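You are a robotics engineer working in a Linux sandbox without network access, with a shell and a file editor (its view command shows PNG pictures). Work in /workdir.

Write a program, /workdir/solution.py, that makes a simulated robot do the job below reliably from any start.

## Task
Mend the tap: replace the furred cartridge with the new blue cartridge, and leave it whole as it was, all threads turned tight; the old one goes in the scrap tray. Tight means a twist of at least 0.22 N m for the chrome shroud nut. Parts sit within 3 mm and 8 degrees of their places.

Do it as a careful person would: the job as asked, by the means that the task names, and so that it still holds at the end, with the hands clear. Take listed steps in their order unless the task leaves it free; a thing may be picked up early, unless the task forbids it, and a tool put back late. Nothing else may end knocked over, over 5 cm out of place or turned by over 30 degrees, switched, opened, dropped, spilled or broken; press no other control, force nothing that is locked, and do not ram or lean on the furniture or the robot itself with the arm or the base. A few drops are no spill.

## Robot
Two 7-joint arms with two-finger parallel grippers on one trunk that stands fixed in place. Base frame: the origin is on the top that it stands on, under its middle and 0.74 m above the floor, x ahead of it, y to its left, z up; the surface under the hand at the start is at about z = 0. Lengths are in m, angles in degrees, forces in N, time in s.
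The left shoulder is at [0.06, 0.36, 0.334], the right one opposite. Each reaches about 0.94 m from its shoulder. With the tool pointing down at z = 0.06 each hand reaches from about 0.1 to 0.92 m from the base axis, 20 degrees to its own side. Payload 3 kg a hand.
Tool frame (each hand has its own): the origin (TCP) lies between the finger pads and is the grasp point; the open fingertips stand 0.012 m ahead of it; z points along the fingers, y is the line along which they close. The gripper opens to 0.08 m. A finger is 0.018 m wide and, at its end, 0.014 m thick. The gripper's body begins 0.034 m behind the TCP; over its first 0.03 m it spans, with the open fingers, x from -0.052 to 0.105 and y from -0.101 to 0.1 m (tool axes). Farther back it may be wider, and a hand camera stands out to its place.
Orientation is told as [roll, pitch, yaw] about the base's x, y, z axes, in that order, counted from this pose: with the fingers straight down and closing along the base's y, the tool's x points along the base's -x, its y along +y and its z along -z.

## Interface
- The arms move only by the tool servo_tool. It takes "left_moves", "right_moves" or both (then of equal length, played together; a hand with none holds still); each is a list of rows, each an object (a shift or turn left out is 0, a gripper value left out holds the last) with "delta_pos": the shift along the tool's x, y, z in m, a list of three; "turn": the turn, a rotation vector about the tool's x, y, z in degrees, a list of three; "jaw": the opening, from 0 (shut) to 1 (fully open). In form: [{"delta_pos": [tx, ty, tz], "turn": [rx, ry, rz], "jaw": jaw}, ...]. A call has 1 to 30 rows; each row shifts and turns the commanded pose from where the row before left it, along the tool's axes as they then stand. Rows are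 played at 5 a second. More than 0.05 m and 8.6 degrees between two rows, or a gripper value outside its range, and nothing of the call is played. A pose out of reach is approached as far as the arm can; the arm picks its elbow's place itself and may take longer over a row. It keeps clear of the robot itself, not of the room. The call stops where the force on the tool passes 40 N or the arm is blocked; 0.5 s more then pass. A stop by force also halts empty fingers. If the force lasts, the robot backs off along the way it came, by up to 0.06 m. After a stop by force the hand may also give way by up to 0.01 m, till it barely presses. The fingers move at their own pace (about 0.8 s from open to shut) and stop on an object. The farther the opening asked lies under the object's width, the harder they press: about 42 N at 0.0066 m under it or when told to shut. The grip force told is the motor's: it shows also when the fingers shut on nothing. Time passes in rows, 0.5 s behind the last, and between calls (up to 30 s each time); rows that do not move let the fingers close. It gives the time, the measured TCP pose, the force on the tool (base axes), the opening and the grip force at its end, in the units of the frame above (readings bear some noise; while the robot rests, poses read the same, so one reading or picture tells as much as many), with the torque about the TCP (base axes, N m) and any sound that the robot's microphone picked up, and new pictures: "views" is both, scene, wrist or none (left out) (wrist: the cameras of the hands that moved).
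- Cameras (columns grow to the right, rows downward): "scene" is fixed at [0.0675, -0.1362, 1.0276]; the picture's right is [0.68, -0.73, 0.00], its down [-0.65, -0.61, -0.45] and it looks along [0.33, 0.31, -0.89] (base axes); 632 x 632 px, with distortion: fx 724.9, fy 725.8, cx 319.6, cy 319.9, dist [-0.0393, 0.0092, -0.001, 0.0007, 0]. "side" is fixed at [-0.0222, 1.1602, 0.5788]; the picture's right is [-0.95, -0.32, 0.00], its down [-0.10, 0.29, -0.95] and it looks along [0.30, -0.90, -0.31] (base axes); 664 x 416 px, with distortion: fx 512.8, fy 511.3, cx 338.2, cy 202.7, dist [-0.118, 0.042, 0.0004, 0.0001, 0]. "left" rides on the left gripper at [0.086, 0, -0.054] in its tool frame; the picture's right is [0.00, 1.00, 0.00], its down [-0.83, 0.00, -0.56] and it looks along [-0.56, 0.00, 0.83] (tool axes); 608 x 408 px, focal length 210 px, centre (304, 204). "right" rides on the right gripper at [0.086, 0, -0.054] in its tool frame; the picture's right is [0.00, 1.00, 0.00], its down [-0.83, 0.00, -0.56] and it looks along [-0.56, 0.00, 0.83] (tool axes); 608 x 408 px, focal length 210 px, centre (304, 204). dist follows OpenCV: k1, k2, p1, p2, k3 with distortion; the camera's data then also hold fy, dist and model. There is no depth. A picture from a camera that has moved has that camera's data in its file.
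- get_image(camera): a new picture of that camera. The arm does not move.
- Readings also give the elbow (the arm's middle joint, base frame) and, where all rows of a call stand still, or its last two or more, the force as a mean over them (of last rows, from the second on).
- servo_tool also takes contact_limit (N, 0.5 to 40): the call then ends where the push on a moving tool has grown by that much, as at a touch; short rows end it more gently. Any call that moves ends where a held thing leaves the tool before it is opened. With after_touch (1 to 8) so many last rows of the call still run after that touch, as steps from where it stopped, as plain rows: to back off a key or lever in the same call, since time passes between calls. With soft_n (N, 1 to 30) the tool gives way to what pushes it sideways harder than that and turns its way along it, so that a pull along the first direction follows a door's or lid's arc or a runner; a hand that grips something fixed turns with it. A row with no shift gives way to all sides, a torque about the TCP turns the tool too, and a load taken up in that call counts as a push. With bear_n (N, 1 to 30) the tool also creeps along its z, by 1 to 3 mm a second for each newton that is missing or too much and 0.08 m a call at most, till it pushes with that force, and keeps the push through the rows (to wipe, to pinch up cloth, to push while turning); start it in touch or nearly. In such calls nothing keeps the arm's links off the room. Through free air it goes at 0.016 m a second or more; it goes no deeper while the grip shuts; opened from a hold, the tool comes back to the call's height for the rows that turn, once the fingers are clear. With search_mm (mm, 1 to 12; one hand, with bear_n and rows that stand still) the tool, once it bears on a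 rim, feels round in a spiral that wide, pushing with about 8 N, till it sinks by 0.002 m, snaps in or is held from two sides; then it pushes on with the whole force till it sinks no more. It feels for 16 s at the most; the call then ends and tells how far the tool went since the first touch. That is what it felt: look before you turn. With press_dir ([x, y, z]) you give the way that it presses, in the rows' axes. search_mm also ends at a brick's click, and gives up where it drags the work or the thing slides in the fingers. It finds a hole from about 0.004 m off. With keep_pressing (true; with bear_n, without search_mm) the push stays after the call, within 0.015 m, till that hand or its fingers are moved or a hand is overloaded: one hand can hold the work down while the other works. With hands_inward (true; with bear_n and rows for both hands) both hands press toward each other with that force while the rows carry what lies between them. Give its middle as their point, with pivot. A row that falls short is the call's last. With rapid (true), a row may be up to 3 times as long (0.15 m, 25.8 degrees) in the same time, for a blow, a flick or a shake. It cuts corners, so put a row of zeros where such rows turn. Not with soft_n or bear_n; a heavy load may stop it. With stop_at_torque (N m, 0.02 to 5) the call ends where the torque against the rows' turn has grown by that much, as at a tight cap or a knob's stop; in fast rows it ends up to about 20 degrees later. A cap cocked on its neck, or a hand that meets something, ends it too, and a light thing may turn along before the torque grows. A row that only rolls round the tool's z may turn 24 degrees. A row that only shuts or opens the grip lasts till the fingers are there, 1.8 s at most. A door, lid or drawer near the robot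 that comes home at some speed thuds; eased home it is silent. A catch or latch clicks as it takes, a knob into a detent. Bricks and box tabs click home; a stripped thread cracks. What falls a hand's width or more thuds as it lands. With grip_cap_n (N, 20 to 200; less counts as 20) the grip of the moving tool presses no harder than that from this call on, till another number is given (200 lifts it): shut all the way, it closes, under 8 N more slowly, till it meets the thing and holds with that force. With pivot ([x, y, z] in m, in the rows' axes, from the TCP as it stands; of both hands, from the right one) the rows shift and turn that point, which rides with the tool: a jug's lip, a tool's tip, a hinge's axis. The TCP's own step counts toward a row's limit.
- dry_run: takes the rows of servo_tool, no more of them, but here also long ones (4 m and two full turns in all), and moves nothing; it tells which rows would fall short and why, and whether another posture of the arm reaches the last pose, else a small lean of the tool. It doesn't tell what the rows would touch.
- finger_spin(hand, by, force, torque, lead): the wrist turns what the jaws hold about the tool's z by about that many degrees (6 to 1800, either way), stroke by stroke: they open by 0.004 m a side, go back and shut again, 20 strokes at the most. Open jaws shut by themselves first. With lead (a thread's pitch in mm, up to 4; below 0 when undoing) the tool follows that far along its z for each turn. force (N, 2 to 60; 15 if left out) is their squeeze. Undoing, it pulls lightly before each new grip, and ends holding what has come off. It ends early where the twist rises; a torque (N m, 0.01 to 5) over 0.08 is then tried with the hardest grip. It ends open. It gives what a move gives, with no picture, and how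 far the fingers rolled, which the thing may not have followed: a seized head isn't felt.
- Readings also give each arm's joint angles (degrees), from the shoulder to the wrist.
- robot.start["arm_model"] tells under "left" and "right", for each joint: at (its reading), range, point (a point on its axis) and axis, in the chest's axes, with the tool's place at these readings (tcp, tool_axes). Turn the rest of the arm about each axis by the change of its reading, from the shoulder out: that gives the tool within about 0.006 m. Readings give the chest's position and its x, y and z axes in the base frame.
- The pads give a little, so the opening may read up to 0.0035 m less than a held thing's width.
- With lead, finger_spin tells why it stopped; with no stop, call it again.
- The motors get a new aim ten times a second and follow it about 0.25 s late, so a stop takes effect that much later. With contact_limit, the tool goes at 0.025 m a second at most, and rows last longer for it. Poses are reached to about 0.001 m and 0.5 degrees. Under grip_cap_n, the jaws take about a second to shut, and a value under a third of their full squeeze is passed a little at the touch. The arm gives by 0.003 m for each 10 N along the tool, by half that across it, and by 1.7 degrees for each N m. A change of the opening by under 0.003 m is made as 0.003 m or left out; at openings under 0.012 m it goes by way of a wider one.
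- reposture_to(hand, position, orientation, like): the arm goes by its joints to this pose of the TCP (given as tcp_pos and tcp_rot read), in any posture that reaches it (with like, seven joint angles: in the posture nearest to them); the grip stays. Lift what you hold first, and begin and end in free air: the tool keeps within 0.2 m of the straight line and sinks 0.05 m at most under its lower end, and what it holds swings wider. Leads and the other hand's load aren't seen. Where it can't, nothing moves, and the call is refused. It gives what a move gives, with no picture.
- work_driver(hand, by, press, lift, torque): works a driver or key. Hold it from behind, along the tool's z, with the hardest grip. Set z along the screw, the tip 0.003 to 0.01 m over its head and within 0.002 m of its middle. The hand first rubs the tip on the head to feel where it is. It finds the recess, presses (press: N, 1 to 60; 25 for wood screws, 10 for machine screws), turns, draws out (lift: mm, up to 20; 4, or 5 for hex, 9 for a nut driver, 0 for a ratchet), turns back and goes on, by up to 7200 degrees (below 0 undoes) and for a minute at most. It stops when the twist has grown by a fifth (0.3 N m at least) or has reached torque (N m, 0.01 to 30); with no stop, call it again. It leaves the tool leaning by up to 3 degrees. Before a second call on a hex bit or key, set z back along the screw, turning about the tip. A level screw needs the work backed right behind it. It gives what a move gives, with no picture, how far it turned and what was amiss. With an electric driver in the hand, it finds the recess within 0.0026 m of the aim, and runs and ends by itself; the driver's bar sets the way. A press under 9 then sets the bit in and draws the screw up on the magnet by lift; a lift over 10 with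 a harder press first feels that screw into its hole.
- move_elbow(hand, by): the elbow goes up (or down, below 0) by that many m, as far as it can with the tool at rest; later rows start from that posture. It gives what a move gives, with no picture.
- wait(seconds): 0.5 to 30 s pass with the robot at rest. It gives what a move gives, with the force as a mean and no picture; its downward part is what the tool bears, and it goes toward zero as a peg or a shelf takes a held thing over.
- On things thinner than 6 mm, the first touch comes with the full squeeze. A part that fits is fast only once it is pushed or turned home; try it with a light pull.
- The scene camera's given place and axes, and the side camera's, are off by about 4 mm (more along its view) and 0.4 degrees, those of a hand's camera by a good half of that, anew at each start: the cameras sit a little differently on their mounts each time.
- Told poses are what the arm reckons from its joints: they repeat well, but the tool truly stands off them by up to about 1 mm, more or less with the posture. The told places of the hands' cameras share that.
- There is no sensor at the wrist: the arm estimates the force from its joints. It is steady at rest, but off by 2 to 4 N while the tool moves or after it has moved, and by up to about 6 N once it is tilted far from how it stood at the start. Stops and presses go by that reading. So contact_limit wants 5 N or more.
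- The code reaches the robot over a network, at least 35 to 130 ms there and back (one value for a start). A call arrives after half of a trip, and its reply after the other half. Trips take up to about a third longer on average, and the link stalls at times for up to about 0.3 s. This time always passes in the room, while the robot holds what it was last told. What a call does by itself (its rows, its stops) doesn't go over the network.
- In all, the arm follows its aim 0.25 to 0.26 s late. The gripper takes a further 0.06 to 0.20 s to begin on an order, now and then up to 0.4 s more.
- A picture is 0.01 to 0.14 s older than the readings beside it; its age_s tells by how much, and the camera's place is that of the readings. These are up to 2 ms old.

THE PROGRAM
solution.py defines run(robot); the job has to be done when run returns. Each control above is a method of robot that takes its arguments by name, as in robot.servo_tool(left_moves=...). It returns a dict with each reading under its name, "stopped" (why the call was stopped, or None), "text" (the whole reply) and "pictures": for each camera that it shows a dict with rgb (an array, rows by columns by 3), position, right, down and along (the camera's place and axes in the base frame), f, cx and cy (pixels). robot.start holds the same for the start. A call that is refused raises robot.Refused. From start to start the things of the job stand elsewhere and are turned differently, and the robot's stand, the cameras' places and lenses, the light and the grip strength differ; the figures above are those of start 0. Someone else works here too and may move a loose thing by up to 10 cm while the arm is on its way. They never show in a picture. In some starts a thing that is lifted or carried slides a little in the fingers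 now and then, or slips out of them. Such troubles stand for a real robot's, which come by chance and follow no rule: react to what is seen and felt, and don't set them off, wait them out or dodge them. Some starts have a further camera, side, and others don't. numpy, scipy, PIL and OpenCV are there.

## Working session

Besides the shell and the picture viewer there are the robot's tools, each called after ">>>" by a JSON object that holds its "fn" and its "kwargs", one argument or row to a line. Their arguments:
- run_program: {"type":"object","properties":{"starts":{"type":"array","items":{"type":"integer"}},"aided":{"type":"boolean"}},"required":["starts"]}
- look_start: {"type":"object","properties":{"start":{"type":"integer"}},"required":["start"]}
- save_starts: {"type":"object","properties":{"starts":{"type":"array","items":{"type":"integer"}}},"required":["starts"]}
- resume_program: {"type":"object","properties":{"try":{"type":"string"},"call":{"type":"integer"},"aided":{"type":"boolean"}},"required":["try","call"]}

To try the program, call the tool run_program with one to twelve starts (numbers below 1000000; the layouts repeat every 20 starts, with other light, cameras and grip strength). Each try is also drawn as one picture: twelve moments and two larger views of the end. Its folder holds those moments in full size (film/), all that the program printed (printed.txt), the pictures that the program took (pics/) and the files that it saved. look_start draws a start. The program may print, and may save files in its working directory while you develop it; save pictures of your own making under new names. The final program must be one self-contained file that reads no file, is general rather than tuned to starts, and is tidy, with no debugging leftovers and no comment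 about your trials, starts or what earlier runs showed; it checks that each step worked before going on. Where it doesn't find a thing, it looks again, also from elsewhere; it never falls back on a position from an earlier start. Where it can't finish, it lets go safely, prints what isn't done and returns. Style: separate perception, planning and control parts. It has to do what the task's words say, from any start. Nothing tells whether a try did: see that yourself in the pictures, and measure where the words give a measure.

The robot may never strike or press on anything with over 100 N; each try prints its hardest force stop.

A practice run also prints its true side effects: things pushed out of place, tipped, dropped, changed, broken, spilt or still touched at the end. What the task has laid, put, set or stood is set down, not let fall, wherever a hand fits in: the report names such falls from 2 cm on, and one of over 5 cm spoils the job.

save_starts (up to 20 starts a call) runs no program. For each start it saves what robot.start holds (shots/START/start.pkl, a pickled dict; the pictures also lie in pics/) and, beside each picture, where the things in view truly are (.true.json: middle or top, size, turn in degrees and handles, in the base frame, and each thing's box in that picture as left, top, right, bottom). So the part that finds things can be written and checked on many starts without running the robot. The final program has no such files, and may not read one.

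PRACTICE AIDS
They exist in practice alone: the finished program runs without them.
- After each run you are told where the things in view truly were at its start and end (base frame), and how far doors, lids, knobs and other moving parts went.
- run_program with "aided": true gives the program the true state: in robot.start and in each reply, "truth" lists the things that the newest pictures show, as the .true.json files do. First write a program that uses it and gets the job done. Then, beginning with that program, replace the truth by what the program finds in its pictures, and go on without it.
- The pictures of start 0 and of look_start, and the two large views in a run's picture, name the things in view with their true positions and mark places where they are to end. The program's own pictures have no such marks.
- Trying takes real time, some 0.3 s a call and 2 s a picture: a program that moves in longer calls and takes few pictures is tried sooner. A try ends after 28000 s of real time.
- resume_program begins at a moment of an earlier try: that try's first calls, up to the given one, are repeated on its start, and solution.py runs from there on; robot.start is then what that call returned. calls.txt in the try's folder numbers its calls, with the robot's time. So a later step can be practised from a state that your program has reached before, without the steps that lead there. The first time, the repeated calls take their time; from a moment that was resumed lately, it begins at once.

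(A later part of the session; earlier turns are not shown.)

```bash
cd /workdir/dev; sed -n 420,700p p3_control.py; cat wrap.py; cat drop.py; cat res.sh; cat lg.sh; cat brief.py
```

```text
            raise Mishap(f"there is no room for the {part.name}")
        if not self.set_down(stance):
            raise Mishap(f"the {part.name} didn't stay where it was set down")

    def rake(self, part, pose):
        """Lower the open fingers round a cramped part's top, and push it into the open with one of them."""
        arm, heights = self.arm, self.layout.heights()
        for start, end, freed in islice(plan_rakes(part, pose, self.layout), 40):
            if arm.reaches([start, end], heights):
                break
        else:
            raise Cramped(f"the {part.name} can't be taken where it is")
        arm.open(RAKE_OPENING)
        arm.travel(start.shifted(0.025 * UP), heights)
        arm.reach_round(part, start)
        if arm.go(end, step=0.005, contact_limit=10):
            self.layout.lay(part, freed)
        else:
            arm.barred.append(start)
        arm.rise(start.at[2] + HOVER)

    def rearrange(self, part, pose, views):
        """Move a part that isn't upright or stands out of easy reach."""
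        heights, yaw = self.layout.heights(), grip_yaw(part, pose, views)
        for grasp, parkings in plan_moves(part, pose, self.layout, yaw):
            for stance, following in islice(parkings, 8):
                if self.arm.reaches([grasp, stance, following], heights):
                    self.take_loose(part, pose, views, grasp)
                    self.set_down(stance)
                    self.turned[part] += stance.yaw - grasp.yaw
                    return
                if not self.arm.reaches([grasp], heights):
                    break
        self.rake(part, pose)

    def make_ready(self, part):
        """Get the part upright where the hand can take it from above; gives its pose, views and that grasp."""
        for _ in range(5):
            pose, views = self.lookout.locate(part)
            if part in self.layout.stack:
                return pose, views, None
            if pose.lean < 10:
                heights = self.layout.heights(without=part)
                grasps = plan_grasps(part, pose, heights, grip_yaw(part, pose, views), tilts=[0])
                grasp = self.arm.first_in_reach(grasps, heights)
                if grasp:
                    return pose, views, grasp
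            self.rearrange(part, pose, views)
        raise Mishap(f"the {part.name} doesn't get upright")

    # ---- work on the tap

    def regrip(self, gripped, z, turn):
        """Let go of the nut, which was gripped in that stance, and wind the hand back for the next stroke.

        Half a turn swings an off-centre hand across the nut's axis, so the axis lies midway.
        """
        arm = self.arm
        axis = at_height((gripped.at + arm.stance.at) / 2, z)
        yaw = mid_yaw(axis) + turn
        yaw += wrap(arm.stance.yaw - yaw, NUT_LOBE)
        arm.open()
        arm.roll(yaw - arm.aim.yaw)
        arm.resync()
        arm.go(Stance(axis, yaw))

    def unscrew(self):
        """Turn the gripped nut back, half a turn a stroke, until it follows a light pull."""
        arm, gripped, z = self.arm, self.arm.stance, self.arm.aim.at[2]
        for _ in range(12):
            if not arm.roll(180, THREAD_PITCH / 2):
                raise Mishap("the shroud nut doesn't turn")
            if arm.pulls_free():
                return
            z += THREAD_PITCH / 2
            self.regrip(gripped, z, -90)
            arm.shut_on(NUT_HOLD)
            gripped = arm.stance
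        raise Mishap("the shroud nut doesn't come free")

    def seat(self, yaw):
        """Lower the held part onto the tap, feeling for its place if it lands on a rim."""
        arm, layout, hold, part = self.arm, self.layout, self.arm.hold, self.arm.hold.part
        goal = Stance(at_height(layout.tap, part.seat + part.proud) - attitude(yaw, 0) @ hold.offset, yaw)
        arm.travel(goal.at_height(self.over_tap(part)), layout.heights())
        if not arm.feel_down(goal.at[2], 0.004):
            raise Mishap(f"the {part.name} finds nothing to rest on")
        if arm.height > goal.at[2] + 0.0025:
            arm.servo([{}] * 10, bear_n=9, search_mm=4)
            arm.resync()
        excess = arm.height - goal.at[2]
        if excess > 0.0025:
            slide = fit_slide(part, self.lookout.view(ALL_ROWS), hold.pose(arm.stance).centre)
            if excess > slide + 0.003:
                raise Mishap(f"the {part.name} doesn't go onto the tap")
        arm.open()
        layout.mount(part)
        arm.rise(SAFE_HEIGHT)

    def touch_top(self):
        """Rest the fingertips on the tap's top part, astride the spindle; gives how far it stands proud."""
        arm, layout = self.arm, self.layout
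        goal = Stance(at_height(layout.tap, layout.stack[-1].shoulder + FINGER_TIP), mid_yaw(layout.tap))
        arm.open(0.02)
        arm.travel(goal.shifted(0.03 * UP), layout.heights())
        if not arm.feel_down(goal.at[2], 0.005):
            part = layout.stack.pop()
            raise Mishap(f"the {part.name} isn't on the tap")
        return arm.height - goal.at[2]

    def wring(self, idle):
        """Turn on in small steps; tells whether the twist got to TIGHT and stayed there."""
        arm, firm = self.arm, 0
        while firm < 2 and arm.aim.yaw > mid_yaw(arm.aim.at) - 145 and arm.roll(-2):
            firm = firm + 1 if arm.read("wrist_torque")[2] - idle > TIGHT else 0
        return firm == 2

    # ---- the steps

    def get_ready(self):
        self.left.rise(LEFT_REST.at[2])
        self.arm.rise(SURVEY_HEIGHT)
        if not self.left.go(LEFT_REST):
            raise Mishap("the left hand doesn't get out of the way")
        self.first_lobe = self.lookout.get_bearings()

    def take_off(self, part):
        self.lookout.survey()
        pose, views = self.lookout.locate(part)
        if part in self.layout.stack:
            self.take_from_tap(part, pose, views)
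            yaw = self.arm.aim.yaw
            self.park()
            self.turned[part] += self.arm.aim.yaw - yaw
            return
        with suppress(Cramped):             # there will be more room by the time it is needed
            self.make_ready(part)
        if part in self.layout.stack:
            raise Mishap(f"the {part.name} is back on the tap")

    def scrap(self):
        arm, layout = self.arm, self.layout
        self.lookout.survey()
        self.lookout.sight_tray()
        pose, views = self.lookout.locate(OLD)
        if OLD in layout.stack:
            self.take_from_tap(OLD, pose, views)
        else:
            heights = layout.heights(without=OLD)
            grasp = arm.first_in_reach(plan_any_grasps(OLD, pose, heights, mid_yaw(pose.centre)), heights)
            if grasp is None and layout.in_tray(OLD):
                return
            if grasp is None:
                self.rake(OLD, pose)
                raise Mishap("the furred cartridge had to be pushed free first")
            self.take_loose(OLD, pose, views, grasp)
        stance = arm.first_in_reach(plan_scrapping(arm.hold, layout), layout.heights())
        if stance is None:
            raise Mishap("the tray is out of reach")
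        if not self.set_down(stance):
            self.lookout.locate(OLD)
        self.lookout.sight_tray()
        if not layout.in_tray(OLD):
            raise Mishap("the furred cartridge isn't in the tray")

    def put_on(self, part):
        arm, yaw = self.arm, mid_yaw(self.layout.tap)
        if not self.layout.set_aside(part):
            self.make_ready(part)           # it may be caught on the tap and hide it
        if self.layout.set_aside(part):
            self.lookout.sight_tap()
        pose, views, grasp = self.make_ready(part)
        if grasp is None:
            self.take_from_tap(part, pose, views)
        else:
            self.take_loose(part, pose, views, grasp)
        if part is HEAD:
            lobe = 360 / HEAD.lobes
            turned = self.turned[HEAD] + wrap(lobe_yaw(HEAD, views, pose) - self.first_lobe - self.turned[HEAD], lobe)
            yaw = unwound(arm.aim.yaw - turned, self.layout.tap)
            yaw -= lobe * np.trunc((yaw - mid_yaw(self.layout.tap)) / 150)
        self.seat(yaw)
        self.turned[part] = 0.0
        if self.touch_top() > part.proud + 0.0025:
            raise Mishap(f"the {part.name} stands proud")

    def tighten(self):
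        """Screw the nut down, half a turn a stroke, until two strokes running end tight."""
        arm = self.arm
        pose, views = self.lookout.sight_tap()
        start = Stance(at_height(pose.centre, NUT.seat + NUT.proud + 0.006), grip_yaw(NUT, pose, views, 90))
        arm.open(NUT_HOLD.opening)
        arm.travel(start.shifted(HOVER * UP), self.layout.heights())
        arm.reach_round(NUT, start)
        was_tight = False
        for _ in range(13):
            idle = arm.read("wrist_torque")[2]
            arm.shut_on(NUT_HOLD)
            gripped = arm.stance
            tight = not arm.roll(-180, -THREAD_PITCH, 6.0, stop_at_torque=0.35) and self.wring(idle)
            if tight and was_tight and gripped.yaw - arm.stance.yaw < 40:
                break
            was_tight = tight
            self.regrip(gripped, start.at[2], 90)
        else:
            raise Mishap("the shroud nut doesn't get tight")
        arm.open()
        arm.rise(SAFE_HEIGHT)
        if self.touch_top() > 0.0025:
            raise Mishap("the shroud nut is tight before it is home")

    def press_head(self):
        arm = self.arm
        self.touch_top()
        for _ in range(12):
            if not arm.servo([{"delta_pos": [0, 0, 0.0015]}, {}]) or "snap" in arm.reply["text"]:
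                break
        snapped = "snap" in arm.reply["text"]
        arm.resync()
        arm.rise(SAFE_HEIGHT)
        if not snapped and self.touch_top() > 0.0008:
            raise Mishap("the head doesn't snap home")

    def look_over(self):
        self.lookout.sight_tap()
        self.lookout.survey()
        self.lookout.locate(OLD)
        if not self.layout.in_tray(OLD):
            self.scrap()
        self.arm.rise(SAFE_HEIGHT)

    def recover(self):
        """Let go of what is fast, set down what is loose, and get clear."""
        arm = self.arm
        self.lookout.swing = wrap(self.lookout.swing + 25, 80)
        self.lookout.mishap_at = arm.stance.at
        with suppress(Mishap):
            if arm.hold is None:
                arm.open()
            arm.rise(SAFE_HEIGHT, step=0.01)
            if arm.hold:
                self.park()
        if arm.hold:
            with suppress(Mishap):
                arm.feel_down(0.0, 0.0)
        with suppress(Mishap):
            arm.open()
            arm.rise(SAFE_HEIGHT)

    def attempt(self, step):
        for _ in range(ATTEMPTS):
            try:
                step()
                return True
            except Mishap as mishap:
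                print(f"Trying again: {mishap}.")
                self.recover()
        return False

    def mend(self):
        steps = [("find the tap", self.get_ready),
                 ("stand the blue cartridge ready", lambda: self.make_ready(NEW)),
                 ("take the head off", lambda: self.take_off(HEAD)),
                 ("take the shroud nut off", lambda: self.take_off(NUT)),
                 ("put the furred cartridge in the tray", self.scrap),
                 ("put the blue cartridge in", lambda: self.put_on(NEW)),
                 ("put the shroud nut on", lambda: self.put_on(NUT)),
                 ("tighten the shroud nut", self.tighten),
                 ("put the head on", lambda: self.put_on(HEAD)),
                 ("press the head home", self.press_head),
                 ("look the work over", self.look_over)]
        for done, (_, step) in enumerate(steps):
            if not self.attempt(step):
                print("Not done: " + "; ".join(name for name, _ in steps[done:]) + ".")
                return
        print("The tap is mended.")


def run(robot):
    Fitter(robot).mend()


# ---------------- dev wrapper ----------------
import pickle, builtins, traceback, time, functools
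np.set_printoptions(precision=1, suppress=True, linewidth=200)
LOG = open('log.txt', 'w'); SHOTS = []; TRUTH = {}; CTX = []; F = [None]
NAMES = {HEAD: 'white tap head', NUT: 'chrome shroud nut', OLD: 'furred cartridge', NEW: 'blue cartridge'}
def now(): return F[0].arm.reply['t'] if F[0] else 0
def log(*a): LOG.write(f"{now():6.1f} " + ' ' * len(CTX) + ' '.join(str(x) for x in a) + '\n'); LOG.flush()
def print(*a): log('>>', *a); builtins.print(f'{now():.0f}', *a)
def err(part, pose):
    x = TRUTH.get(NAMES.get(part))
    s = f"{part.name} at {pose.centre*1000} lean {pose.lean:.0f} score {pose.score:.2f}"
    return s + (f" err {(pose.centre - x['centre'])*1000} tilt {x['tilt']}" if x else '')
def show(x):
    if isinstance(x, Part): return x.name
    if isinstance(x, Hold): return x.part.name
    if isinstance(x, Stance): return f"<{x.at*1000} y{x.yaw:.0f} t{x.tilt:.0f}>"
    if isinstance(x, (float, np.floating)): return f'{x:.4f}'
    if isinstance(x, (bool, np.bool_, int)): return str(x)
    return '.'
def trace(cls, name, pre=False, post=True):
    f = getattr(cls, name)
    def g(self, *a, **k):
        head = name + '(' + ','.join(show(x) for x in a) + ')'
        if pre: log(head)
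        CTX.append(head)
        try: r = f(self, *a, **k)
        finally: CTX.pop()
        if post:
            A = F[0].arm
            log(head, '->', show(r), show(A.stance), 'w', round(float(A.read('width')) * 1000, 1), 'F', A.read('contact_force'), 'Tz', A.read('wrist_torque')[2])
        return r
    setattr(cls, name, g)
for n in 'take_off scrap put_on tighten press_head look_over rearrange rake recover set_down seat unscrew take_loose take_from_tap'.split(): trace(Fitter, n, True, False)
for n in 'survey sight_tap sight_tray examine examine_tap locate clings get_bearings'.split(): trace(Lookout, n, False, False)
for n in 'touch_top wring'.split(): trace(Fitter, n)
for n in 'feel_down shut_on roll rock'.split(): trace(Arm, n)
def spy(name, fmt):
    f = globals()[name]
    def g(*a, **k):
        t = time.process_time(); r = f(*a, **k); s = fmt(r, *a)
        if s: log(name, CTX[-1].split('(')[0] if CTX else '', s, f'[{time.process_time()-t:.1f}s]' * (time.process_time() - t > 1))
        return r
    globals()[name] = g
def tap_err(p):
    x = TRUTH.get('pillar tap body')
    return (p - np.array(x['centre']) - 0.0275 * direction(x['yaw'] + 90.))[:2] * 1000 if x else ''
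spy('fit_on_tap', lambda r, part, views, *a: len(views) > 1 and (err(part, r) if part is not BORE else f'bore {r.score:.2f} err {tap_err(r.centre)}'))
spy('fit_loose', lambda r, part, *a: (not CTX or 'examine(' not in CTX[-1] or part.name in CTX[-1] or r[0].score > 0.25) and err(part, r[0]) + ' next ' + str([(round(x.lean), round(x.score, 2)) for x in r[1:3]]))
spy('fit_again', lambda r, part, *a: err(part, r))
spy('fit_askew', lambda r, part, v, p: 0 < p.score < r.score - 0.05 and err(part, r))
spy('fit_perched', lambda r, part, *a: err(part, r))
spy('fit_slide', lambda r, part, v, c: f"{r:.4f} true {c[2] - TRUTH[NAMES[part]]['centre'][2] if NAMES[part] in TRUTH else ''}")
spy('lobe_yaw', lambda r, *a: f"{a[0].name} err {wrap(r - TRUTH.get(NAMES[a[0]], {}).get('yaw', 0) - 180 / a[0].lobes, 360 / a[0].lobes)}")
spy('calibrate', lambda r, *a: f"{r[0]*1000} err {tap_err(r[1])}")
spy('find_rectangle', lambda r, v, c, size, h: 'None' if r is None else size == TRAY_SIZE and 'scrap tray' in TRUTH and f"tray err {(r.centre - TRUTH['scrap tray']['centre'])[:2]*1000} {wrap(r.yaw - TRUTH['scrap tray']['yaw'], 180):.0f}")
GOALS = ['']
_reaches = Arm.reaches
def reaches(self, goals, heights): GOALS[0] = ''.join(show(g) for g in [self.aim] + goals); return _reaches(self, goals, heights)
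Arm.reaches = reaches
class Proxy:
    def __init__(s, robot): s.r = robot; s.start = robot.start; s.Refused = robot.Refused; s.no = 0
    def __getattr__(s, k): return getattr(s.r, k)
    def get_image(s, camera):
        r = s.r.get_image(camera=camera); p = r['pictures'][camera]; A = F[0].arm
        T = {x['name']: x for x in r.get('truth') or []}; TRUTH.update(T)
        d = {k: v for k, v in p.items() if k != 'rgb'}
        d.update(png=cv2.imencode('.webp', p['rgb'][:, :, ::-1], [cv2.IMWRITE_WEBP_QUALITY, 97])[1], tag='/'.join(CTX), tcp=A.stance.at, rot=A.axes, truth=T, t=now(), mount=F[0].lookout.mount)
        d['q'] = A.read('joint angles'); SHOTS.append(d); return r
    def reposture_to(s, **k):
        q = F[0].arm.read('joint angles'); r = s.r.reposture_to(**k); log('reposture', q, '->', np.array(r['right_joint angles']), r['stopped']); return r
    def dry_run(s, **k):
        r = s.r.dry_run(**k)
        if 'every row is in reach' not in r['text']: log('dry', GOALS[0], r['text'][28:130].replace('\n', ' '))
        return r
    def servo_tool(s, **k):
        r = s.r.servo_tool(**k)
        n = [x[:130] for x in r['text'].split('\n') if not x.startswith(('left_', 'right_', 'chest', 't:', 'stops so')) and 'joints allow' not in x and not ('as much as was asked' in x and k.get('contact_limit') != 10)]
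        if n and not (k.get('contact_limit') == 6 and len(n) == 1 and r['stopped'] and 'left the' not in r['text']): log('note', np.array(r['right_tcp_pos']) * 1000, n)
        return r
FAULTS = {}
def run(robot):
    try:
        F[0] = Fitter(Proxy(robot))
        if 'inject' in globals(): inject(F[0])
        F[0].mend()
    except SystemError: pass
    except Exception: builtins.print(traceback.format_exc()[-900:]); log(traceback.format_exc())
    finally:
        pickle.dump(SHOTS, open('shots.pkl', 'wb')); log('pictures', len(SHOTS), 'cpu', round(time.process_time()))
HAZARD, MOST = 0.03, 1
def inject(f):
    A = f.arm; rng = np.random.default_rng(int(abs(A.robot.start['right_tcp_pos'][0]) * 1e4 + np.asarray(A.robot.start['pictures']['right']['rgb']).sum() % 1000))
    count = {}; servo = A.servo
    def lossy(rows, **k):
        key = A.hold and (A.hold.part.name, CTX[0])
        if key and count.get(key, 0) < MOST and not k:
            for i, row in enumerate(rows[:27]):
                if row and rng.random() < HAZARD:
                    count[key] = count.get(key, 0) + 1
                    hold, A.hold = A.hold, None
                    servo(rows[:i] + [dict(row, jaw=min(1, (2 * hold.part.radius + 0.01) / 0.08))] + rows[i + 1:i + 2])
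                    log('DROP', key, show(A.stance)); servo([{}] * 3)
                    A.resync(); raise Mishap(f'INJECTED drop of the {hold.part.name}')
        return servo(rows, **k)
    A.servo = lossy
#!/bin/bash
# res.sh run tapx tapy "stack" first_step [extra]: builds a program that goes on from the middle of a run
cd /workdir/dev
M=$(python3 -c "import pickle;print(pickle.load(open('/workdir/runs/$1/shots.pkl','rb'))[-1]['mount'].round(6).tolist())")
cat > x8.py <<E2
_attempt = Fitter.attempt; _n = [0]
def attempt(self, step):
    _n[0] += 1
    if _n[0] == 1:
        K = self.lookout; K.mount = np.array($M); self.first_lobe = 0.0
        self.arm.opening = float(self.arm.read('width')); self.arm.rise(SURVEY_HEIGHT)
        views = K.look_at(np.array([$2 - 0.03, $3 + 0.095, 0.012]), SURVEY_HEIGHT, (-105, -15, 75))
        board = find_rectangle(views, board_colour, BOARD_SIZE, BOARD_TOP)
        K.layout = Layout(board, find_rectangle(views, tray_colour, TRAY_SIZE, 0.03), np.array([$2, $3, 0.0]), find_plain(views, board), [$4])
        $6
    return _n[0] <= $5 or _attempt(self, step)
Fitter.attempt = attempt
E2
./mk.sh wrap.py x8.py
#!/bin/bash
# lg.sh run t0 t1
awk -v a=$2 -v b=$3 '$1>=a && $1<=b' /workdir/runs/$1/log.txt | grep -v "roll(\|fit_again survey\|tray err\|lobe_yaw\|recover()" | awk '/ dry /{n++; if(n%8!=1) next} {print}' | sed -E 's/ +/ /g; s/\[ /[/g; s/ next .*//; s/ Tz .*//; s/shroud nut/NUT/g; s/blue cartridge/NEW/g; s/furred cartridge/OLD/g' | cut -c1-${4:-150}
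# brief.py run: what went wrong in each start, and the true end state
import sys,re,glob,pickle,numpy as np
for r in sys.argv[1:]:
  for f in sorted(glob.glob(f'/workdir/runs/{r}*/log.txt')):
    L=open(f).read().split('\n')
    print(f.split('/')[-2],L[-2].split()[0],'cpu',L[-2].split()[-1],'|',' | '.join(re.sub(r' +',' ',l).replace('>> Trying again: ','').replace('>> ','').strip()[:70] for l in L if re.search(r'>>|Trace|DROP|rake\(',l)), '| rearr',sum('rearrange(' in l for l in L))
```

```bash
cd /workdir/dev; cat p1_perception.py
```

```text
# ======================================================================
# Perception
# ======================================================================

ROWS_ABOVE_FINGERS, ALL_ROWS = 255, 378
LIKENESS, CERTAINTY = 0.3, 0.34           # the scores at which a part counts as seen, and as seen beyond doubt
WOOD = np.array([200.0, 171.0, 127.0])    # the table's colour in plain light
NEAR_TABLE = grid(np.arange(0.05, 0.53, 0.006), np.arange(-0.41, 0.52, 0.006), [0.0])[None]


def to_hsv(rgb):
    return np.moveaxis(cv2.cvtColor(rgb / 255, cv2.COLOR_RGB2HSV), -1, 0)


def board_colour(h, s, v):
    return (h > 150) & (h < 208) & (s > 0.12) & (v < 0.75)


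def table_colour(h, s, v):
    return (h > 15) & (h < 65) & (s > 0.12) & (s < 0.58) & (v > 0.4)


def tray_colour(h, s, v):
    return ((h > 325) | (h < 16)) & (s > 0.42) & (v > 0.15)


def blue_colour(h, s, v):
    return (h > 200) & (h < 235) & (s > 0.55) & (v > 0.2)


def furred_colour(h, s, v):
    return s < 0.48


def cap_colour(h, s, v):
    return (h > 195) & (h < 290) & (s > 0.2)


def white_colour(h, s, v):
    return (s < 0.25) & (v > 0.42)


def chrome_colour(h, s, v):
    return (s < 0.27) | (v < 0.15)


def any_colour(h, s, v):
    return np.ones_like(h, bool)


class View:
    """A picture of the hand camera. Only its upper rows count: the hand hides the rest."""

    def __init__(self, picture, mount, rows=ROWS_ABOVE_FINGERS):
        self.rgb = np.array(picture["rgb"], np.float32)
        self.rows = rows
        self.focal = float(picture["f"])
        self.middle = np.array([picture["cx"], picture["cy"]], np.float32)
        self.told_place = np.array(picture["position"], float)
        self.told_axes = np.array([picture["right"], picture["down"], picture["along"]], float)
        self.remount(mount)
        self.rgb *= self.balance()
        self.hsv = to_hsv(cv2.GaussianBlur(self.rgb[:rows], (0, 0), 0.8))
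        self._edges = {}

    def remount(self, mount):
        """Correct the told camera pose by a shift and a turn in the camera's own axes."""
        self.place = self.told_place + mount[:3] @ self.told_axes
        self.axes = Rotation.from_rotvec(mount[3:]).as_matrix() @ self.told_axes

    def balance(self):
        """The gains that take out the picture's colour cast and dimness, as judged by the table's wood."""
        pixels = self.sample(self.rgb[:ROWS_ABOVE_FINGERS], self.project(NEAR_TABLE))
        h, s, v = to_hsv(pixels)
        wood = pixels[(h > 20) & (h < 55) & (s > 0.22) & (s < 0.58) & (v > 0.25) & (v < 0.99)]
        if len(wood) < 300:
            return 1.0
        green = wood[:, 1:2]
        return WOOD / np.median(wood / green, 0) / np.clip(np.median(green), WOOD[1] / 1.5, WOOD[1])

    def project(self, points):
        q = (points - self.place.astype(points.dtype)) @ self.axes.T.astype(points.dtype)
        return q[..., :2] / np.maximum(q[..., 2:], 1e-3) * self.focal + self.middle

    def shows(self, points, border=0):
        u, v = np.moveaxis(self.project(points), -1, 0)
        return (u > border) & (u < self.rgb.shape[1] - border) & (v > border) & (v < self.rows - border)

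    @staticmethod
    def sample(image, pixels):
        """The image's values at a table of pixels; zero beyond its border."""
        pixels = np.ascontiguousarray(pixels, np.float32)
        return np.concatenate([cv2.remap(image, pixels[i:i + 30000], None, cv2.INTER_LINEAR)
                               for i in range(0, len(pixels), 30000)])

    def coloured(self, colour, points):
        """How much each of a table of points has that colour, from 0 to 1."""
        return self.sample(colour(*self.hsv).astype(np.float32), self.project(points))

    def edges(self, blur):
        """Each pixel's edge direction as a doubled-angle vector, about 1 long on any clear edge."""
        if blur not in self._edges:
            tone = cv2.GaussianBlur(np.log(self.rgb[:self.rows] + 25), (0, 0), 0.7)
            gx, gy = cv2.Sobel(tone, -1, 1, 0, scale=1 / 8), cv2.Sobel(tone, -1, 0, 1, scale=1 / 8)
            xx, yy, xy = (gx * gx).mean(2), (gy * gy).mean(2), (gx * gy).mean(2)
            ridge = cv2.dilate(xx + yy, np.ones((3, 3))) + 0.03 ** 2
            vectors = np.dstack([yy - xx, -2 * xy]) / ridge[..., None]
            self._edges[blur] = cv2.GaussianBlur(vectors, (0, 0), blur) * np.float32(np.hypot(1, blur))
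        return self._edges[blur]

    def along_edges(self, points, tangents, weights, blur):
        """For each row of points: how well the curve through them follows the picture's edges."""
        pixels = self.project(points)
        x, y = np.moveaxis(self.project(points + np.float32(1e-3) * tangents) - pixels, -1, 0)
        length = np.hypot(x, y) + 1e-9
        edge = self.sample(self.edges(blur), pixels)
        agreement = (edge[..., 0] * (x * x - y * y) + edge[..., 1] * 2 * x * y) / length
        return (agreement * weights).sum(1) / ((length * weights).sum(1) + 1e-9)


class Outline:
    """The edges of a turned shape: a stack of drums (from, to, radius) and circles (height, radius) on its ends."""
    FLANK, RIM, CIRCLE = range(3)

    def __init__(self, drums, circles=(), spacing=0.004):
        def ring(height, radius, kind, facing, gap):
            count = max(6, round(2 * np.pi * radius / gap))
            return [(height, radius, 2 * np.pi * (i + 0.5) / count, kind, facing) for i in range(count)]

        points = ring(drums[0][0], drums[0][2], self.RIM, -1, spacing)
        for low, high, radius in drums:
            count = max(2, round((high - low) / spacing))
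            points += [(low + (high - low) * (i + 0.5) / count, radius, side, self.FLANK, 0)
                       for i in range(count) for side in (-1, 1)]
            points += ring(high, radius, self.RIM, 1, spacing)
        for height, radius in circles:
            points += ring(height, radius, self.CIRCLE, np.sign(height), spacing / 2)
        self.height, self.radius, self.angle, self.kind, self.facing = np.array(points, np.float32).T

    def match(self, view, centres, axes, blur):
        """How well the outline follows the view's edges in each of many poses."""
        centres = np.asarray(centres, np.float32)
        axes = np.broadcast_to(np.asarray(axes, np.float32), centres.shape)
        to_eye = view.place.astype(np.float32) - centres
        eye_height = (to_eye * axes).sum(-1, keepdims=True)
        to_eye = to_eye - eye_height * axes
        eye_range = np.linalg.norm(to_eye, axis=-1, keepdims=True) + 1e-6
        near = (to_eye / eye_range)[:, None]
        axes = axes[:, None]
        across = np.cross(axes, near)
        grazing = np.minimum(self.radius / eye_range, 1)
        flank = self.kind == self.FLANK
        cos = np.where(flank, grazing, np.cos(self.angle))[..., None]
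        sin = np.where(flank, self.angle * np.sqrt(1 - grazing ** 2), np.sin(self.angle))[..., None]
        faces_eye = self.facing * (eye_height - self.height) > 0.15 * eye_range
        visible = np.where(flank, grazing < 1, faces_eye | ((self.kind == self.RIM) & (cos[..., 0] > grazing)))
        points = centres[:, None] + self.height[:, None] * axes + self.radius[:, None] * (cos * near + sin * across)
        tangents = np.where(flank[:, None], axes, cos * across - sin * near)
        return view.along_edges(points, tangents, visible, blur)


class Part:
    """A round part of the tap. Heights count along its axis from its middle; the first drum is its body."""

    def __init__(self, name, drums, circles, colour, seat, grip, proud=0.0, lobes=0, capped=False, mounted=None):
        self.name, self.drums, self.colour, self.lobes, self.capped = name, drums, colour, lobes, capped
        self.seat = seat                    # height of its middle over the table when it is home
        self.proud = proud                  # how much higher it rests before it is turned or pressed home
        self.grip = grip                    # where the hand takes it from above
        self.radius, self.half = drums[0][2], -drums[0][0]
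        self.rims = [(height, radius) for *ends, radius in drums for height in ends] + circles
        self.shoulder = seat + max(h for h, radius in self.rims if radius > 0.008)      # its top, spindle aside
        self.outline = Outline(drums, circles)
        self.sketch = Outline(drums, circles, spacing=0.009)
        self.mounted = mounted or self.outline

    def extent(self, axis):
        """How far it reaches below its middle with its top pointing that way."""
        level = np.hypot(axis[0], axis[1])
        return max(radius * level - h * axis[2] for h, radius in self.rims)

    def width(self, axis, across):
        """Its width in the direction across, with its top pointing along axis."""
        sine = np.clip(axis @ across, -1, 1)
        return sum(self.extent([np.sqrt(1 - sine ** 2), 0, side * sine]) for side in (-1, 1))

    def match(self, views, centres, axes, blur, outline=None):
        """How much the views look like this part in each of many poses."""
        centres, axes = np.asarray(centres, np.float32), np.asarray(axes, np.float32)
        return np.mean([(outline or self.outline).match(view, centres, axes, blur)
                        - self.miscoloured(view, centres, axes) for view in views], 0)

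    def miscoloured(self, view, centres, axes):
        """A penalty where the body lacks its colour, or the cap shows on the wrong end."""
        body = centres + axes * np.float32(np.mean(self.drums[0][:2]))
        skin = body[:, None] + (0.65 * self.radius * direction(np.arange(0, 360, 45))).astype(np.float32)
        penalty = 0.6 * np.maximum(0, 0.6 - view.coloured(self.colour, skin).mean(1))
        if self.capped:
            facing = (unit(view.place - centres) * axes).sum(-1, keepdims=True)
            cap = view.coloured(cap_colour, (centres + np.sign(facing) * self.half * axes)[:, None])
            penalty += 0.2 * ((np.abs(facing) > 0.2) * np.abs(cap - (facing > 0)))[:, 0]
        return penalty


SPINDLE = [(0.006, 0.015, 0.0055), (0.015, 0.03, 0.0038)]
CARTRIDGE = [(-0.03, 0.006, 0.0139)] + SPINDLE
CARTRIDGE_IN_TAP = Outline([(-0.006, 0.006, 0.0139)] + SPINDLE)
NUT_ON_TAP = Outline([(0.0135, 0.0145, 0.0243)], [(0.0142, 0.0074)])     # its flank mirrors the tap's foot

HEAD = Part("head", [(-0.0145, 0.013, 0.0205)], [(0.0147, 0.0088)], white_colour,
            seat=0.1365, grip=0.002, proud=0.001, lobes=8, capped=True)
NUT = Part("shroud nut", [(-0.0145, 0.0145, 0.0245)], [(0.0138, 0.0068), (-0.0145, 0.0195)], chrome_colour,
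           seat=0.1045, grip=0.0075, proud=0.0046, lobes=12, mounted=NUT_ON_TAP)
OLD = Part("furred cartridge", CARTRIDGE, [], furred_colour, seat=0.108, grip=0.0085, mounted=CARTRIDGE_IN_TAP)
NEW = Part("blue cartridge", CARTRIDGE, [], blue_colour, seat=0.108, grip=0.0075, mounted=CARTRIDGE_IN_TAP)
BORE = Part("empty bore", [(-0.006, 0.006, 0.0185)], [(0.006, 0.0148)], any_colour, seat=0.096, grip=0.0)


def find_rectangle(views, colour, size, height):
    """The patch of that colour which, laid on that height, is most like a rectangle of that size; or None."""
    best, least = None, 0.013
    for view in views:
        mask = (view.coloured(colour, at_height(MAP, height)) > 0.5).astype(np.uint8)
        mask = cv2.morphologyEx(mask, cv2.MORPH_OPEN, np.ones((3, 3)))
        contours, _ = cv2.findContours(mask, cv2.RETR_EXTERNAL, cv2.CHAIN_APPROX_SIMPLE)
        for contour in sorted(contours, key=cv2.contourArea, reverse=True)[:4]:
            (i, j), sides, yaw = cv2.minAreaRect(np.ascontiguousarray(contour[..., ::-1]))
            for found, turn in ((sides, 0), (sides[::-1], 90)):
                misfit = np.abs((np.array(found) + 1) * CELL - size).max()
                if misfit < least:
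                    best, least = Rectangle(MAP[0, 0] + CELL * np.array([i, j, 0]), wrap(yaw + turn, 180), size), misfit
    return best


def find_plain(views, board):
    """Which cells of the map show plain board or plain table in at least one view."""
    edge = board.outside(MAP)
    floor = at_height(MAP, np.where(edge < 0, BOARD_TOP, 0.0))
    plain = np.abs(edge) < 0.01
    for view in views:
        plain |= np.where(edge < 0, view.coloured(board_colour, floor), view.coloured(table_colour, floor)) > 0.5
    return cv2.medianBlur(plain.astype(np.uint8), 5) > 0


def refine(score, pose, shifts, turns=()):
    """Climb score(centres, axes, blur) from a pose that may vary by about these shifts and rotation vectors."""
    rng = np.random.default_rng(0)
    shifts, turns = np.reshape(shifts, (-1, 3)), np.reshape(turns, (-1, 3))
    count = 60 * (len(shifts) + len(turns))
    for scale, blur in ((1, 1.5), (0.7, 1.5), (0.4, 0.9), (0.25, 0.6), (0.12, 0.6), (0.06, 0.6)):
        steps = scale * rng.normal(size=(count, len(shifts) + len(turns)))
        steps[0] = 0
        centres = pose.centre + steps[:, :len(shifts)] @ shifts
        axes = Rotation.from_rotvec(steps[:, len(shifts):] @ turns, degrees=True).apply(pose.axis)
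        scores = score(centres, axes, blur)
        best = scores.argmax()
        pose = Pose(centres[best], axes[best], float(scores[best]))
    return pose


def fit_on_tap(part, views, near, reach, rises=(0.0,)):
    """The best fit of the part upright on a tap within reach of that place, at these heights over its seat."""
    def score(centres, axes, blur):
        return part.match(views, centres, axes, blur, part.mounted)

    points = square_of_points(near, reach, 0.0015 if reach < 0.03 else 0.003)
    points = np.concatenate([at_height(points, part.seat + rise) for rise in rises])
    return refine(score, Pose(points[score(points, UP, 1.5).argmax()]), [0.0015 * EAST, 0.0015 * NORTH])


def fit_loose(part, views, points, floors, count):
    """So many fits of the part standing or lying at these points, each on its floor; the best first."""
    def score(centres, axes, blur):
        return part.match(views, centres, axes, blur)

    ways_up = [UP] + [-UP] * (part.half < part.radius) + list(direction(np.arange(0, 360, 15)))
    centres = np.array([at_height(points, floors + part.extent(axis)) for axis in ways_up])
    scores = np.array([part.match(views, c, axis, 1.5, part.sketch) for c, axis in zip(centres, ways_up)])
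    fits = []
    for _ in range(count):
        way, i = np.unravel_index(scores.argmax(), scores.shape)
        pose = Pose(centres[way, i], ways_up[way])
        fits.append(refine(score, pose, [0.002 * EAST, 0.002 * NORTH], [6 * UP] if abs(pose.axis[2]) < 0.5 else []))
        alike = np.array(ways_up) @ pose.axis > 0.7
        scores[np.ix_(alike, apart(points, pose.centre) < 0.012)] = -1
    return sorted(fits, key=lambda fit: -fit.score)


def fit_again(part, views, pose, reach):
    """The best fit of the part at the same height and in the same attitude, within reach of that pose."""
    def score(centres, axes, blur):
        return part.match(views, centres, axes, blur)

    points = square_of_points(pose.centre, reach, 0.0015)
    best = Pose(points[score(points, pose.axis, 1.5).argmax()], pose.axis)
    return refine(score, best, [0.001 * EAST, 0.001 * NORTH])


def fit_askew(part, views, pose):
    """The best fit near that pose for a part that may lean on something."""
    level = unit(np.cross(pose.axis, UP if abs(pose.axis[2]) < 0.9 else EAST))
    turns = [12 * level, 12 * np.cross(level, pose.axis)]
    for _ in range(2):
        pose = refine(lambda *poses: part.match(views, *poses), pose, 0.003 * np.eye(3), turns)
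    return pose


def fit_perched(part, views, near):
    """The best fit of a part that is caught in any attitude on something near that place."""
    points = near + grid(*[np.arange(-0.02, 0.021, 0.004)] * 3)
    axes = [Rotation.from_euler("yz", [lean, yaw], degrees=True).apply(UP) for lean in range(0, 181, 18)
            for yaw in np.linspace(0, 360, 1 + int(19 * np.sin(np.radians(lean))), endpoint=False)]
    scores = np.array([part.match(views, points, axis, 1.5, part.sketch) for axis in axes])
    guesses = [Pose(points[scores[i].argmax()], axes[i]) for i in np.argsort(-scores.max(1))[:6]]
    return max((fit_askew(part, views, guess) for guess in guesses), key=lambda fit: fit.score)


def fit_slide(part, view, centre):
    """How far a held upright part has slid down in the fingers from that place."""
    slides = np.arange(-0.003, 0.024, 0.0003)
    return float(slides[part.match([view], centre - slides[:, None] * UP, UP, 0.9).argmax()])


def find_again(part, views, pose):
    """The part's exact pose, if the last of the views shows it at about that pose; else None."""
    near, far = (fit_again(part, views[-1:], pose, reach) for reach in (0.0015, 0.015))
    least = max(LIKENESS / 2, 0.8 * far.score)
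    if any(fit.score > least and apart(fit.centre, pose.centre) < 0.005 for fit in (near, far)):
        return fit_again(part, views, pose, 0.003)
    return None


def lobe_yaw(part, views, pose):
    """The heading of one of the lobes of the upright part."""
    yaws = np.arange(0, 360 / part.lobes, 1.0)
    around = np.arange(0, 360, 3.0)
    phase = np.radians(part.lobes * (around - yaws[:, None]))[..., None]
    out, ahead = direction(around), direction(around + 90)
    radius, ripple = part.radius - 0.0002, 0.0064 / part.lobes
    points = pose.centre + part.drums[0][1] * UP + (radius + ripple * np.cos(phase)) * out
    tangents = ahead - part.lobes * ripple / radius * np.sin(phase) * out
    return float(yaws[sum(view.along_edges(points, tangents, 1.0, 0.6) for view in views).argmax()])


def calibrate(views, near):
    """The camera's error on its mount, and the tap's place, from views all round the head."""
    pixels = [view.project(fit_on_tap(HEAD, [view], near, 0.02).centre + HEAD.half * UP) for view in views]

    def misfit(x):
        for view in views:
            view.remount(x[2:])
        seen = np.ravel([view.project(np.array([x[0], x[1], TAP_TOP])) for view in views])
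        return np.r_[(seen - np.ravel(pixels)) / 0.4, x[2:5] / 0.002, x[5:] / 0.004]

    best = least_squares(misfit, np.r_[near[:2], np.zeros(6)], x_scale=1e-3, loss="soft_l1", f_scale=2).x
    misfit(best)
    return best[2:], np.array([best[0], best[1], 0.0])
```

```bash
cd /workdir/dev; ls ../runs | tail -12; grep -n "stopped on its way\|note\|take_loose\|rearrange\|set_down\|>>" ../runs/054_88*/log.txt | sed -E 's/ +/ /g' | cut -c1-260 | head -60; cat ../runs/054_88*/calls.txt | head -3; cat u9.py; cat u23.py
```

```text
053_start84
053_start85
053_start86
053_start87
054_start88
054_start89
054_start90
054_start91
054_start92
054_start93
054_start94
054_start95
from off import *
import sys,json,collections
from multiprocessing import Pool
def synth(s):
    T={}
    for f in glob.glob(f'/workdir/shots/{s}/pics/*.true.json'):
        d=json.load(open(f)); d=d if isinstance(d,list) else d.get('things',d)
        for x in d: T[x['name']]=x
    tap=at_height(np.array(T['white tap head']['centre']),0); board=Rectangle(tap+[-0.03,0.095,0],0.0,BOARD_SIZE)
    x=T.get('scrap tray'); tray=Rectangle(at_height(np.array(x['centre']),0),x['yaw'],TRAY_SIZE) if x else Rectangle(tap+[0.03,0.205,0],90.,TRAY_SIZE)
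    L=Layout(board,tray,tap,None,[BORE,OLD,NUT,HEAD])
    cloth=Rectangle(tap+[0.03,-0.265,0],0.,(0.17,0.22))
    L.plain=(tray.outside(MAP)>0)&(L.plate.outside(MAP)>0)&(L.spout.outside(MAP)>0)&(cloth.outside(MAP)>0)&(L.behind(MAP)<0.01)&(MAP[...,0]>0.05)
    L.plain&=(apart(MAP,OTHER_SHOULDER)>0.08)&(apart(MAP,OWN_SHOULDER)>0.08)
    c=np.array(T['blue cartridge']['centre']); L.lay(NEW,Pose(at_height(c,L.floor(c)+0.03)))
    for part in (HEAD,NUT):
        L.lift(part); h=Hold.of(part,Pose(np.zeros(3)),Stance(part.grip*UP,0.))
        st,_=next(plan_parking(h,0,L,mid_yaw(tap))); L.lay(part,h.settled(st))
    L.lift(OLD); L.loose[OLD]=Pose(at_height(tray.centre,0.046))
    return L
def solve(L,part,pose):
    s=''
    for step in range(5):
        L.lay(part,pose)
        if pose.lean<10 and grasp_from_above(part,pose,L.heights(without=part),mid_yaw(pose.centre)): return s or '-'
        m=next(((g,x[0]) for g,P in plan_moves(part,pose,L,mid_yaw(pose.centre)) for x in islice(P,1)),None)
        if m is None:
            d=next(plan_rakes(part,pose,L),None)
            if d:
                c=d[2].centre; pose=Pose(at_height(c,L.floor(c)+part.extent(pose.axis)),pose.axis); s+=f'(D{d[0].tilt})'; continue
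            return s+f'FAIL{((pose.centre-L.tap)[:2]*1000).round()}h{heading(pose.axis):.0f}g{len(list(plan_moves(part,pose,L,mid_yaw(pose.centre))))}'
        sk=abs(pose.axis@m[0].axes[:,1])
        pose=Hold.of(part,pose,m[0]).settled(m[1]); s+=f'({m[0].tilt:.0f},{m[1].tilt:.0f}{"s"*int(sk>0.1)})'
    return s+'FAILloop'
CASES={'NEW90':(NEW,90,0.035,0),'NEW0m':(NEW,0,0.1,0),'NUT0m':(NUT,0,0.1,0),'HEAD0m':(HEAD,0,0.1,0),'NUT90':(NUT,90,0.035,0),'NUT180':(NUT,180,0.035,0),'NEW90r':(NEW,90,0.05,1),'NUT90r':(NUT,90,0.06,1),'NUT0r':(NUT,0,0.06,1),'NUT180r':(NUT,180,0.06,1)}
def job(s):
    L=synth(s); rng=np.random.default_rng(s); out={}
    for name in sys.argv[2:] or CASES:
        part,lean,r,route=CASES[name]; home=L.loose[part]; plain=L.plain.copy(); out[name]=[]
        for k in range(int(sys.argv[1])):
            while True:
                p=at_height(home.centre,0); p=p+route*rng.uniform()*(L.tap-p)+r*np.sqrt(rng.uniform())*direction(rng.uniform(0,360))
                m=part.radius+0.003
                if not -0.004<L.board.outside(p)<m and abs(L.plate.outside(p))>m and L.tray.outside(p)>m and (L.spout.outside(p)>m or route) and apart(p,L.tap)>0.03+m and on_map(L.plain,p)|(L.plate.outside(p)<0) and all(apart(p,q.centre)>m+0.03 for o,q in L.loose.items() if o is not part): break
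            ax=Rotation.from_euler('yz',[lean,rng.uniform(0,360)],degrees=True).apply(UP)
            t0=time.process_time(); x=solve(L,part,Pose(at_height(p,L.floor(p)+part.extent(ax)),ax)); out[name].append((s,x,time.process_time()-t0))
            L.lay(part,home); L.plain=plain.copy()
    return out,[(p.name[:4],((q.centre-L.tap)[:2]*1000).round().tolist()) for p,q in L.loose.items() if p in (HEAD,NUT)]
if __name__=='__main__':
    R=Pool(2).map(job,range(20))
    for name in R[0][0]:
        X=[x for r in R for x in r[0][name]]; F=[x for x in X if 'FAIL' in x[1]]
        print(name,'fail',len(F),'of',len(X),'moves',sorted(collections.Counter(x[1].count('(') for x in X if x not in F).items()),'skew',sum('s' in x[1] for x in X),'drags',collections.Counter(x[1].split('(D')[1].split(')')[0] for x in X if 'D' in x[1]),'cpu max',round(max(x[2] for x in X)),' '.join(f'{x[0]}:{x[1]}'.replace('FAIL','').replace(' ','') for x in F[:12]))
# parts fallen next to the tap
import sys
ARGS=sys.argv[:]; 
from u9 import *
import u9
CASES={'HEAD90':(HEAD,90),'HEAD0':(HEAD,0),'HEAD180':(HEAD,180),'NUT90':(NUT,90),'NUT0':(NUT,0),'NUT180':(NUT,180),'NEW90':(NEW,90)}
def valid(L,part,pose):
    e1=unit(np.cross(pose.axis,[0.3,0.5,0.81])); e2=np.cross(pose.axis,e1); a=np.radians(np.arange(0,360,20))[:,None]
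    P=np.concatenate([pose.centre+h*pose.axis+r*(np.cos(a)*e1+np.sin(a)*e2) for lo,hi,r in part.drums for h in np.linspace(lo,hi,5)])
    d=P-L.tap; f=L.floor(pose.centre)
    if (apart(P,L.tap)<0.0245).any() or ((apart(P,L.tap)<0.03)&(P[:,2]<0.036)).any(): return False
    sp=(d[:,0]<0)&(d[:,0]>-0.108)&(np.abs(d[:,1])<0.01)&(P[:,2]>0.052+np.minimum(-d[:,0]-0.025,0.05)*0.2)
    if sp.any() or (P[:,2]<L.floor(P)-0.0015).any() or ((L.tray.outside(P)<0)&(P[:,2]<TRAY_RIM)).any(): return False
    if abs(L.plate.outside(pose.centre))<0.008 or abs(L.board.outside(pose.centre))<0.008 or L.behind(P).max()>0.02: return False
    return all(apart(pose.centre,q.centre)>0.06 for o,q in L.loose.items() if o is not part)
def job(s):
    L=synth(s); rng=np.random.default_rng(s); out={}
    for name in ARGS[2:] or CASES:
        part,lean=CASES[name]; home=L.loose[part]; plain=L.plain.copy(); out[name]=[]
        L.stack=[BORE]+{HEAD:[OLD,NUT],NUT:[OLD],NEW:[]}[part]
        for k in range(int(ARGS[1])):
            while True:
                p=L.tap+rng.uniform(0.035,0.11)*direction(180+rng.normal()*70)
                ax=Rotation.from_euler('yz',[lean,rng.uniform(0,360)],degrees=True).apply(UP)
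                pose=Pose(at_height(p,L.floor(p)+part.extent(ax)),ax)
                if valid(L,part,pose): break
            t0=time.process_time(); x=solve(L,part,pose); out[name].append((s,x,time.process_time()-t0,(p-L.tap)[:2]*1000,heading(ax)))
            L.lay(part,home); L.plain=plain.copy()
    return out
if __name__=='__main__':
    R=Pool(2).map(job,range(20)); pickle.dump(R,open('/tmp/u23.pkl','wb'))
    for name in R[0]:
        X=[x for r in R for x in r[name]]; F=[x for x in X if 'FAIL' in x[1]]
        print(name,'fail',len(F),'of',len(X),'moves',sorted(collections.Counter(x[1].count('(') for x in X if 'FAIL' not in x[1]).items()),'skew',sum('s' in x[1] for x in X),'rakes',sum('D' in x[1] for x in X),'cpu max',round(max(x[2] for x in X)),' '.join(f'{x[0]}:{x[1]}'.replace('FAIL','').replace('. ',',').replace(' ','').replace('.','') for x in F[:14]))grep: ../runs/054_88*/log.txt: No such file or directory
cat: '../runs/054_88*/calls.txt': No such file or directory
```

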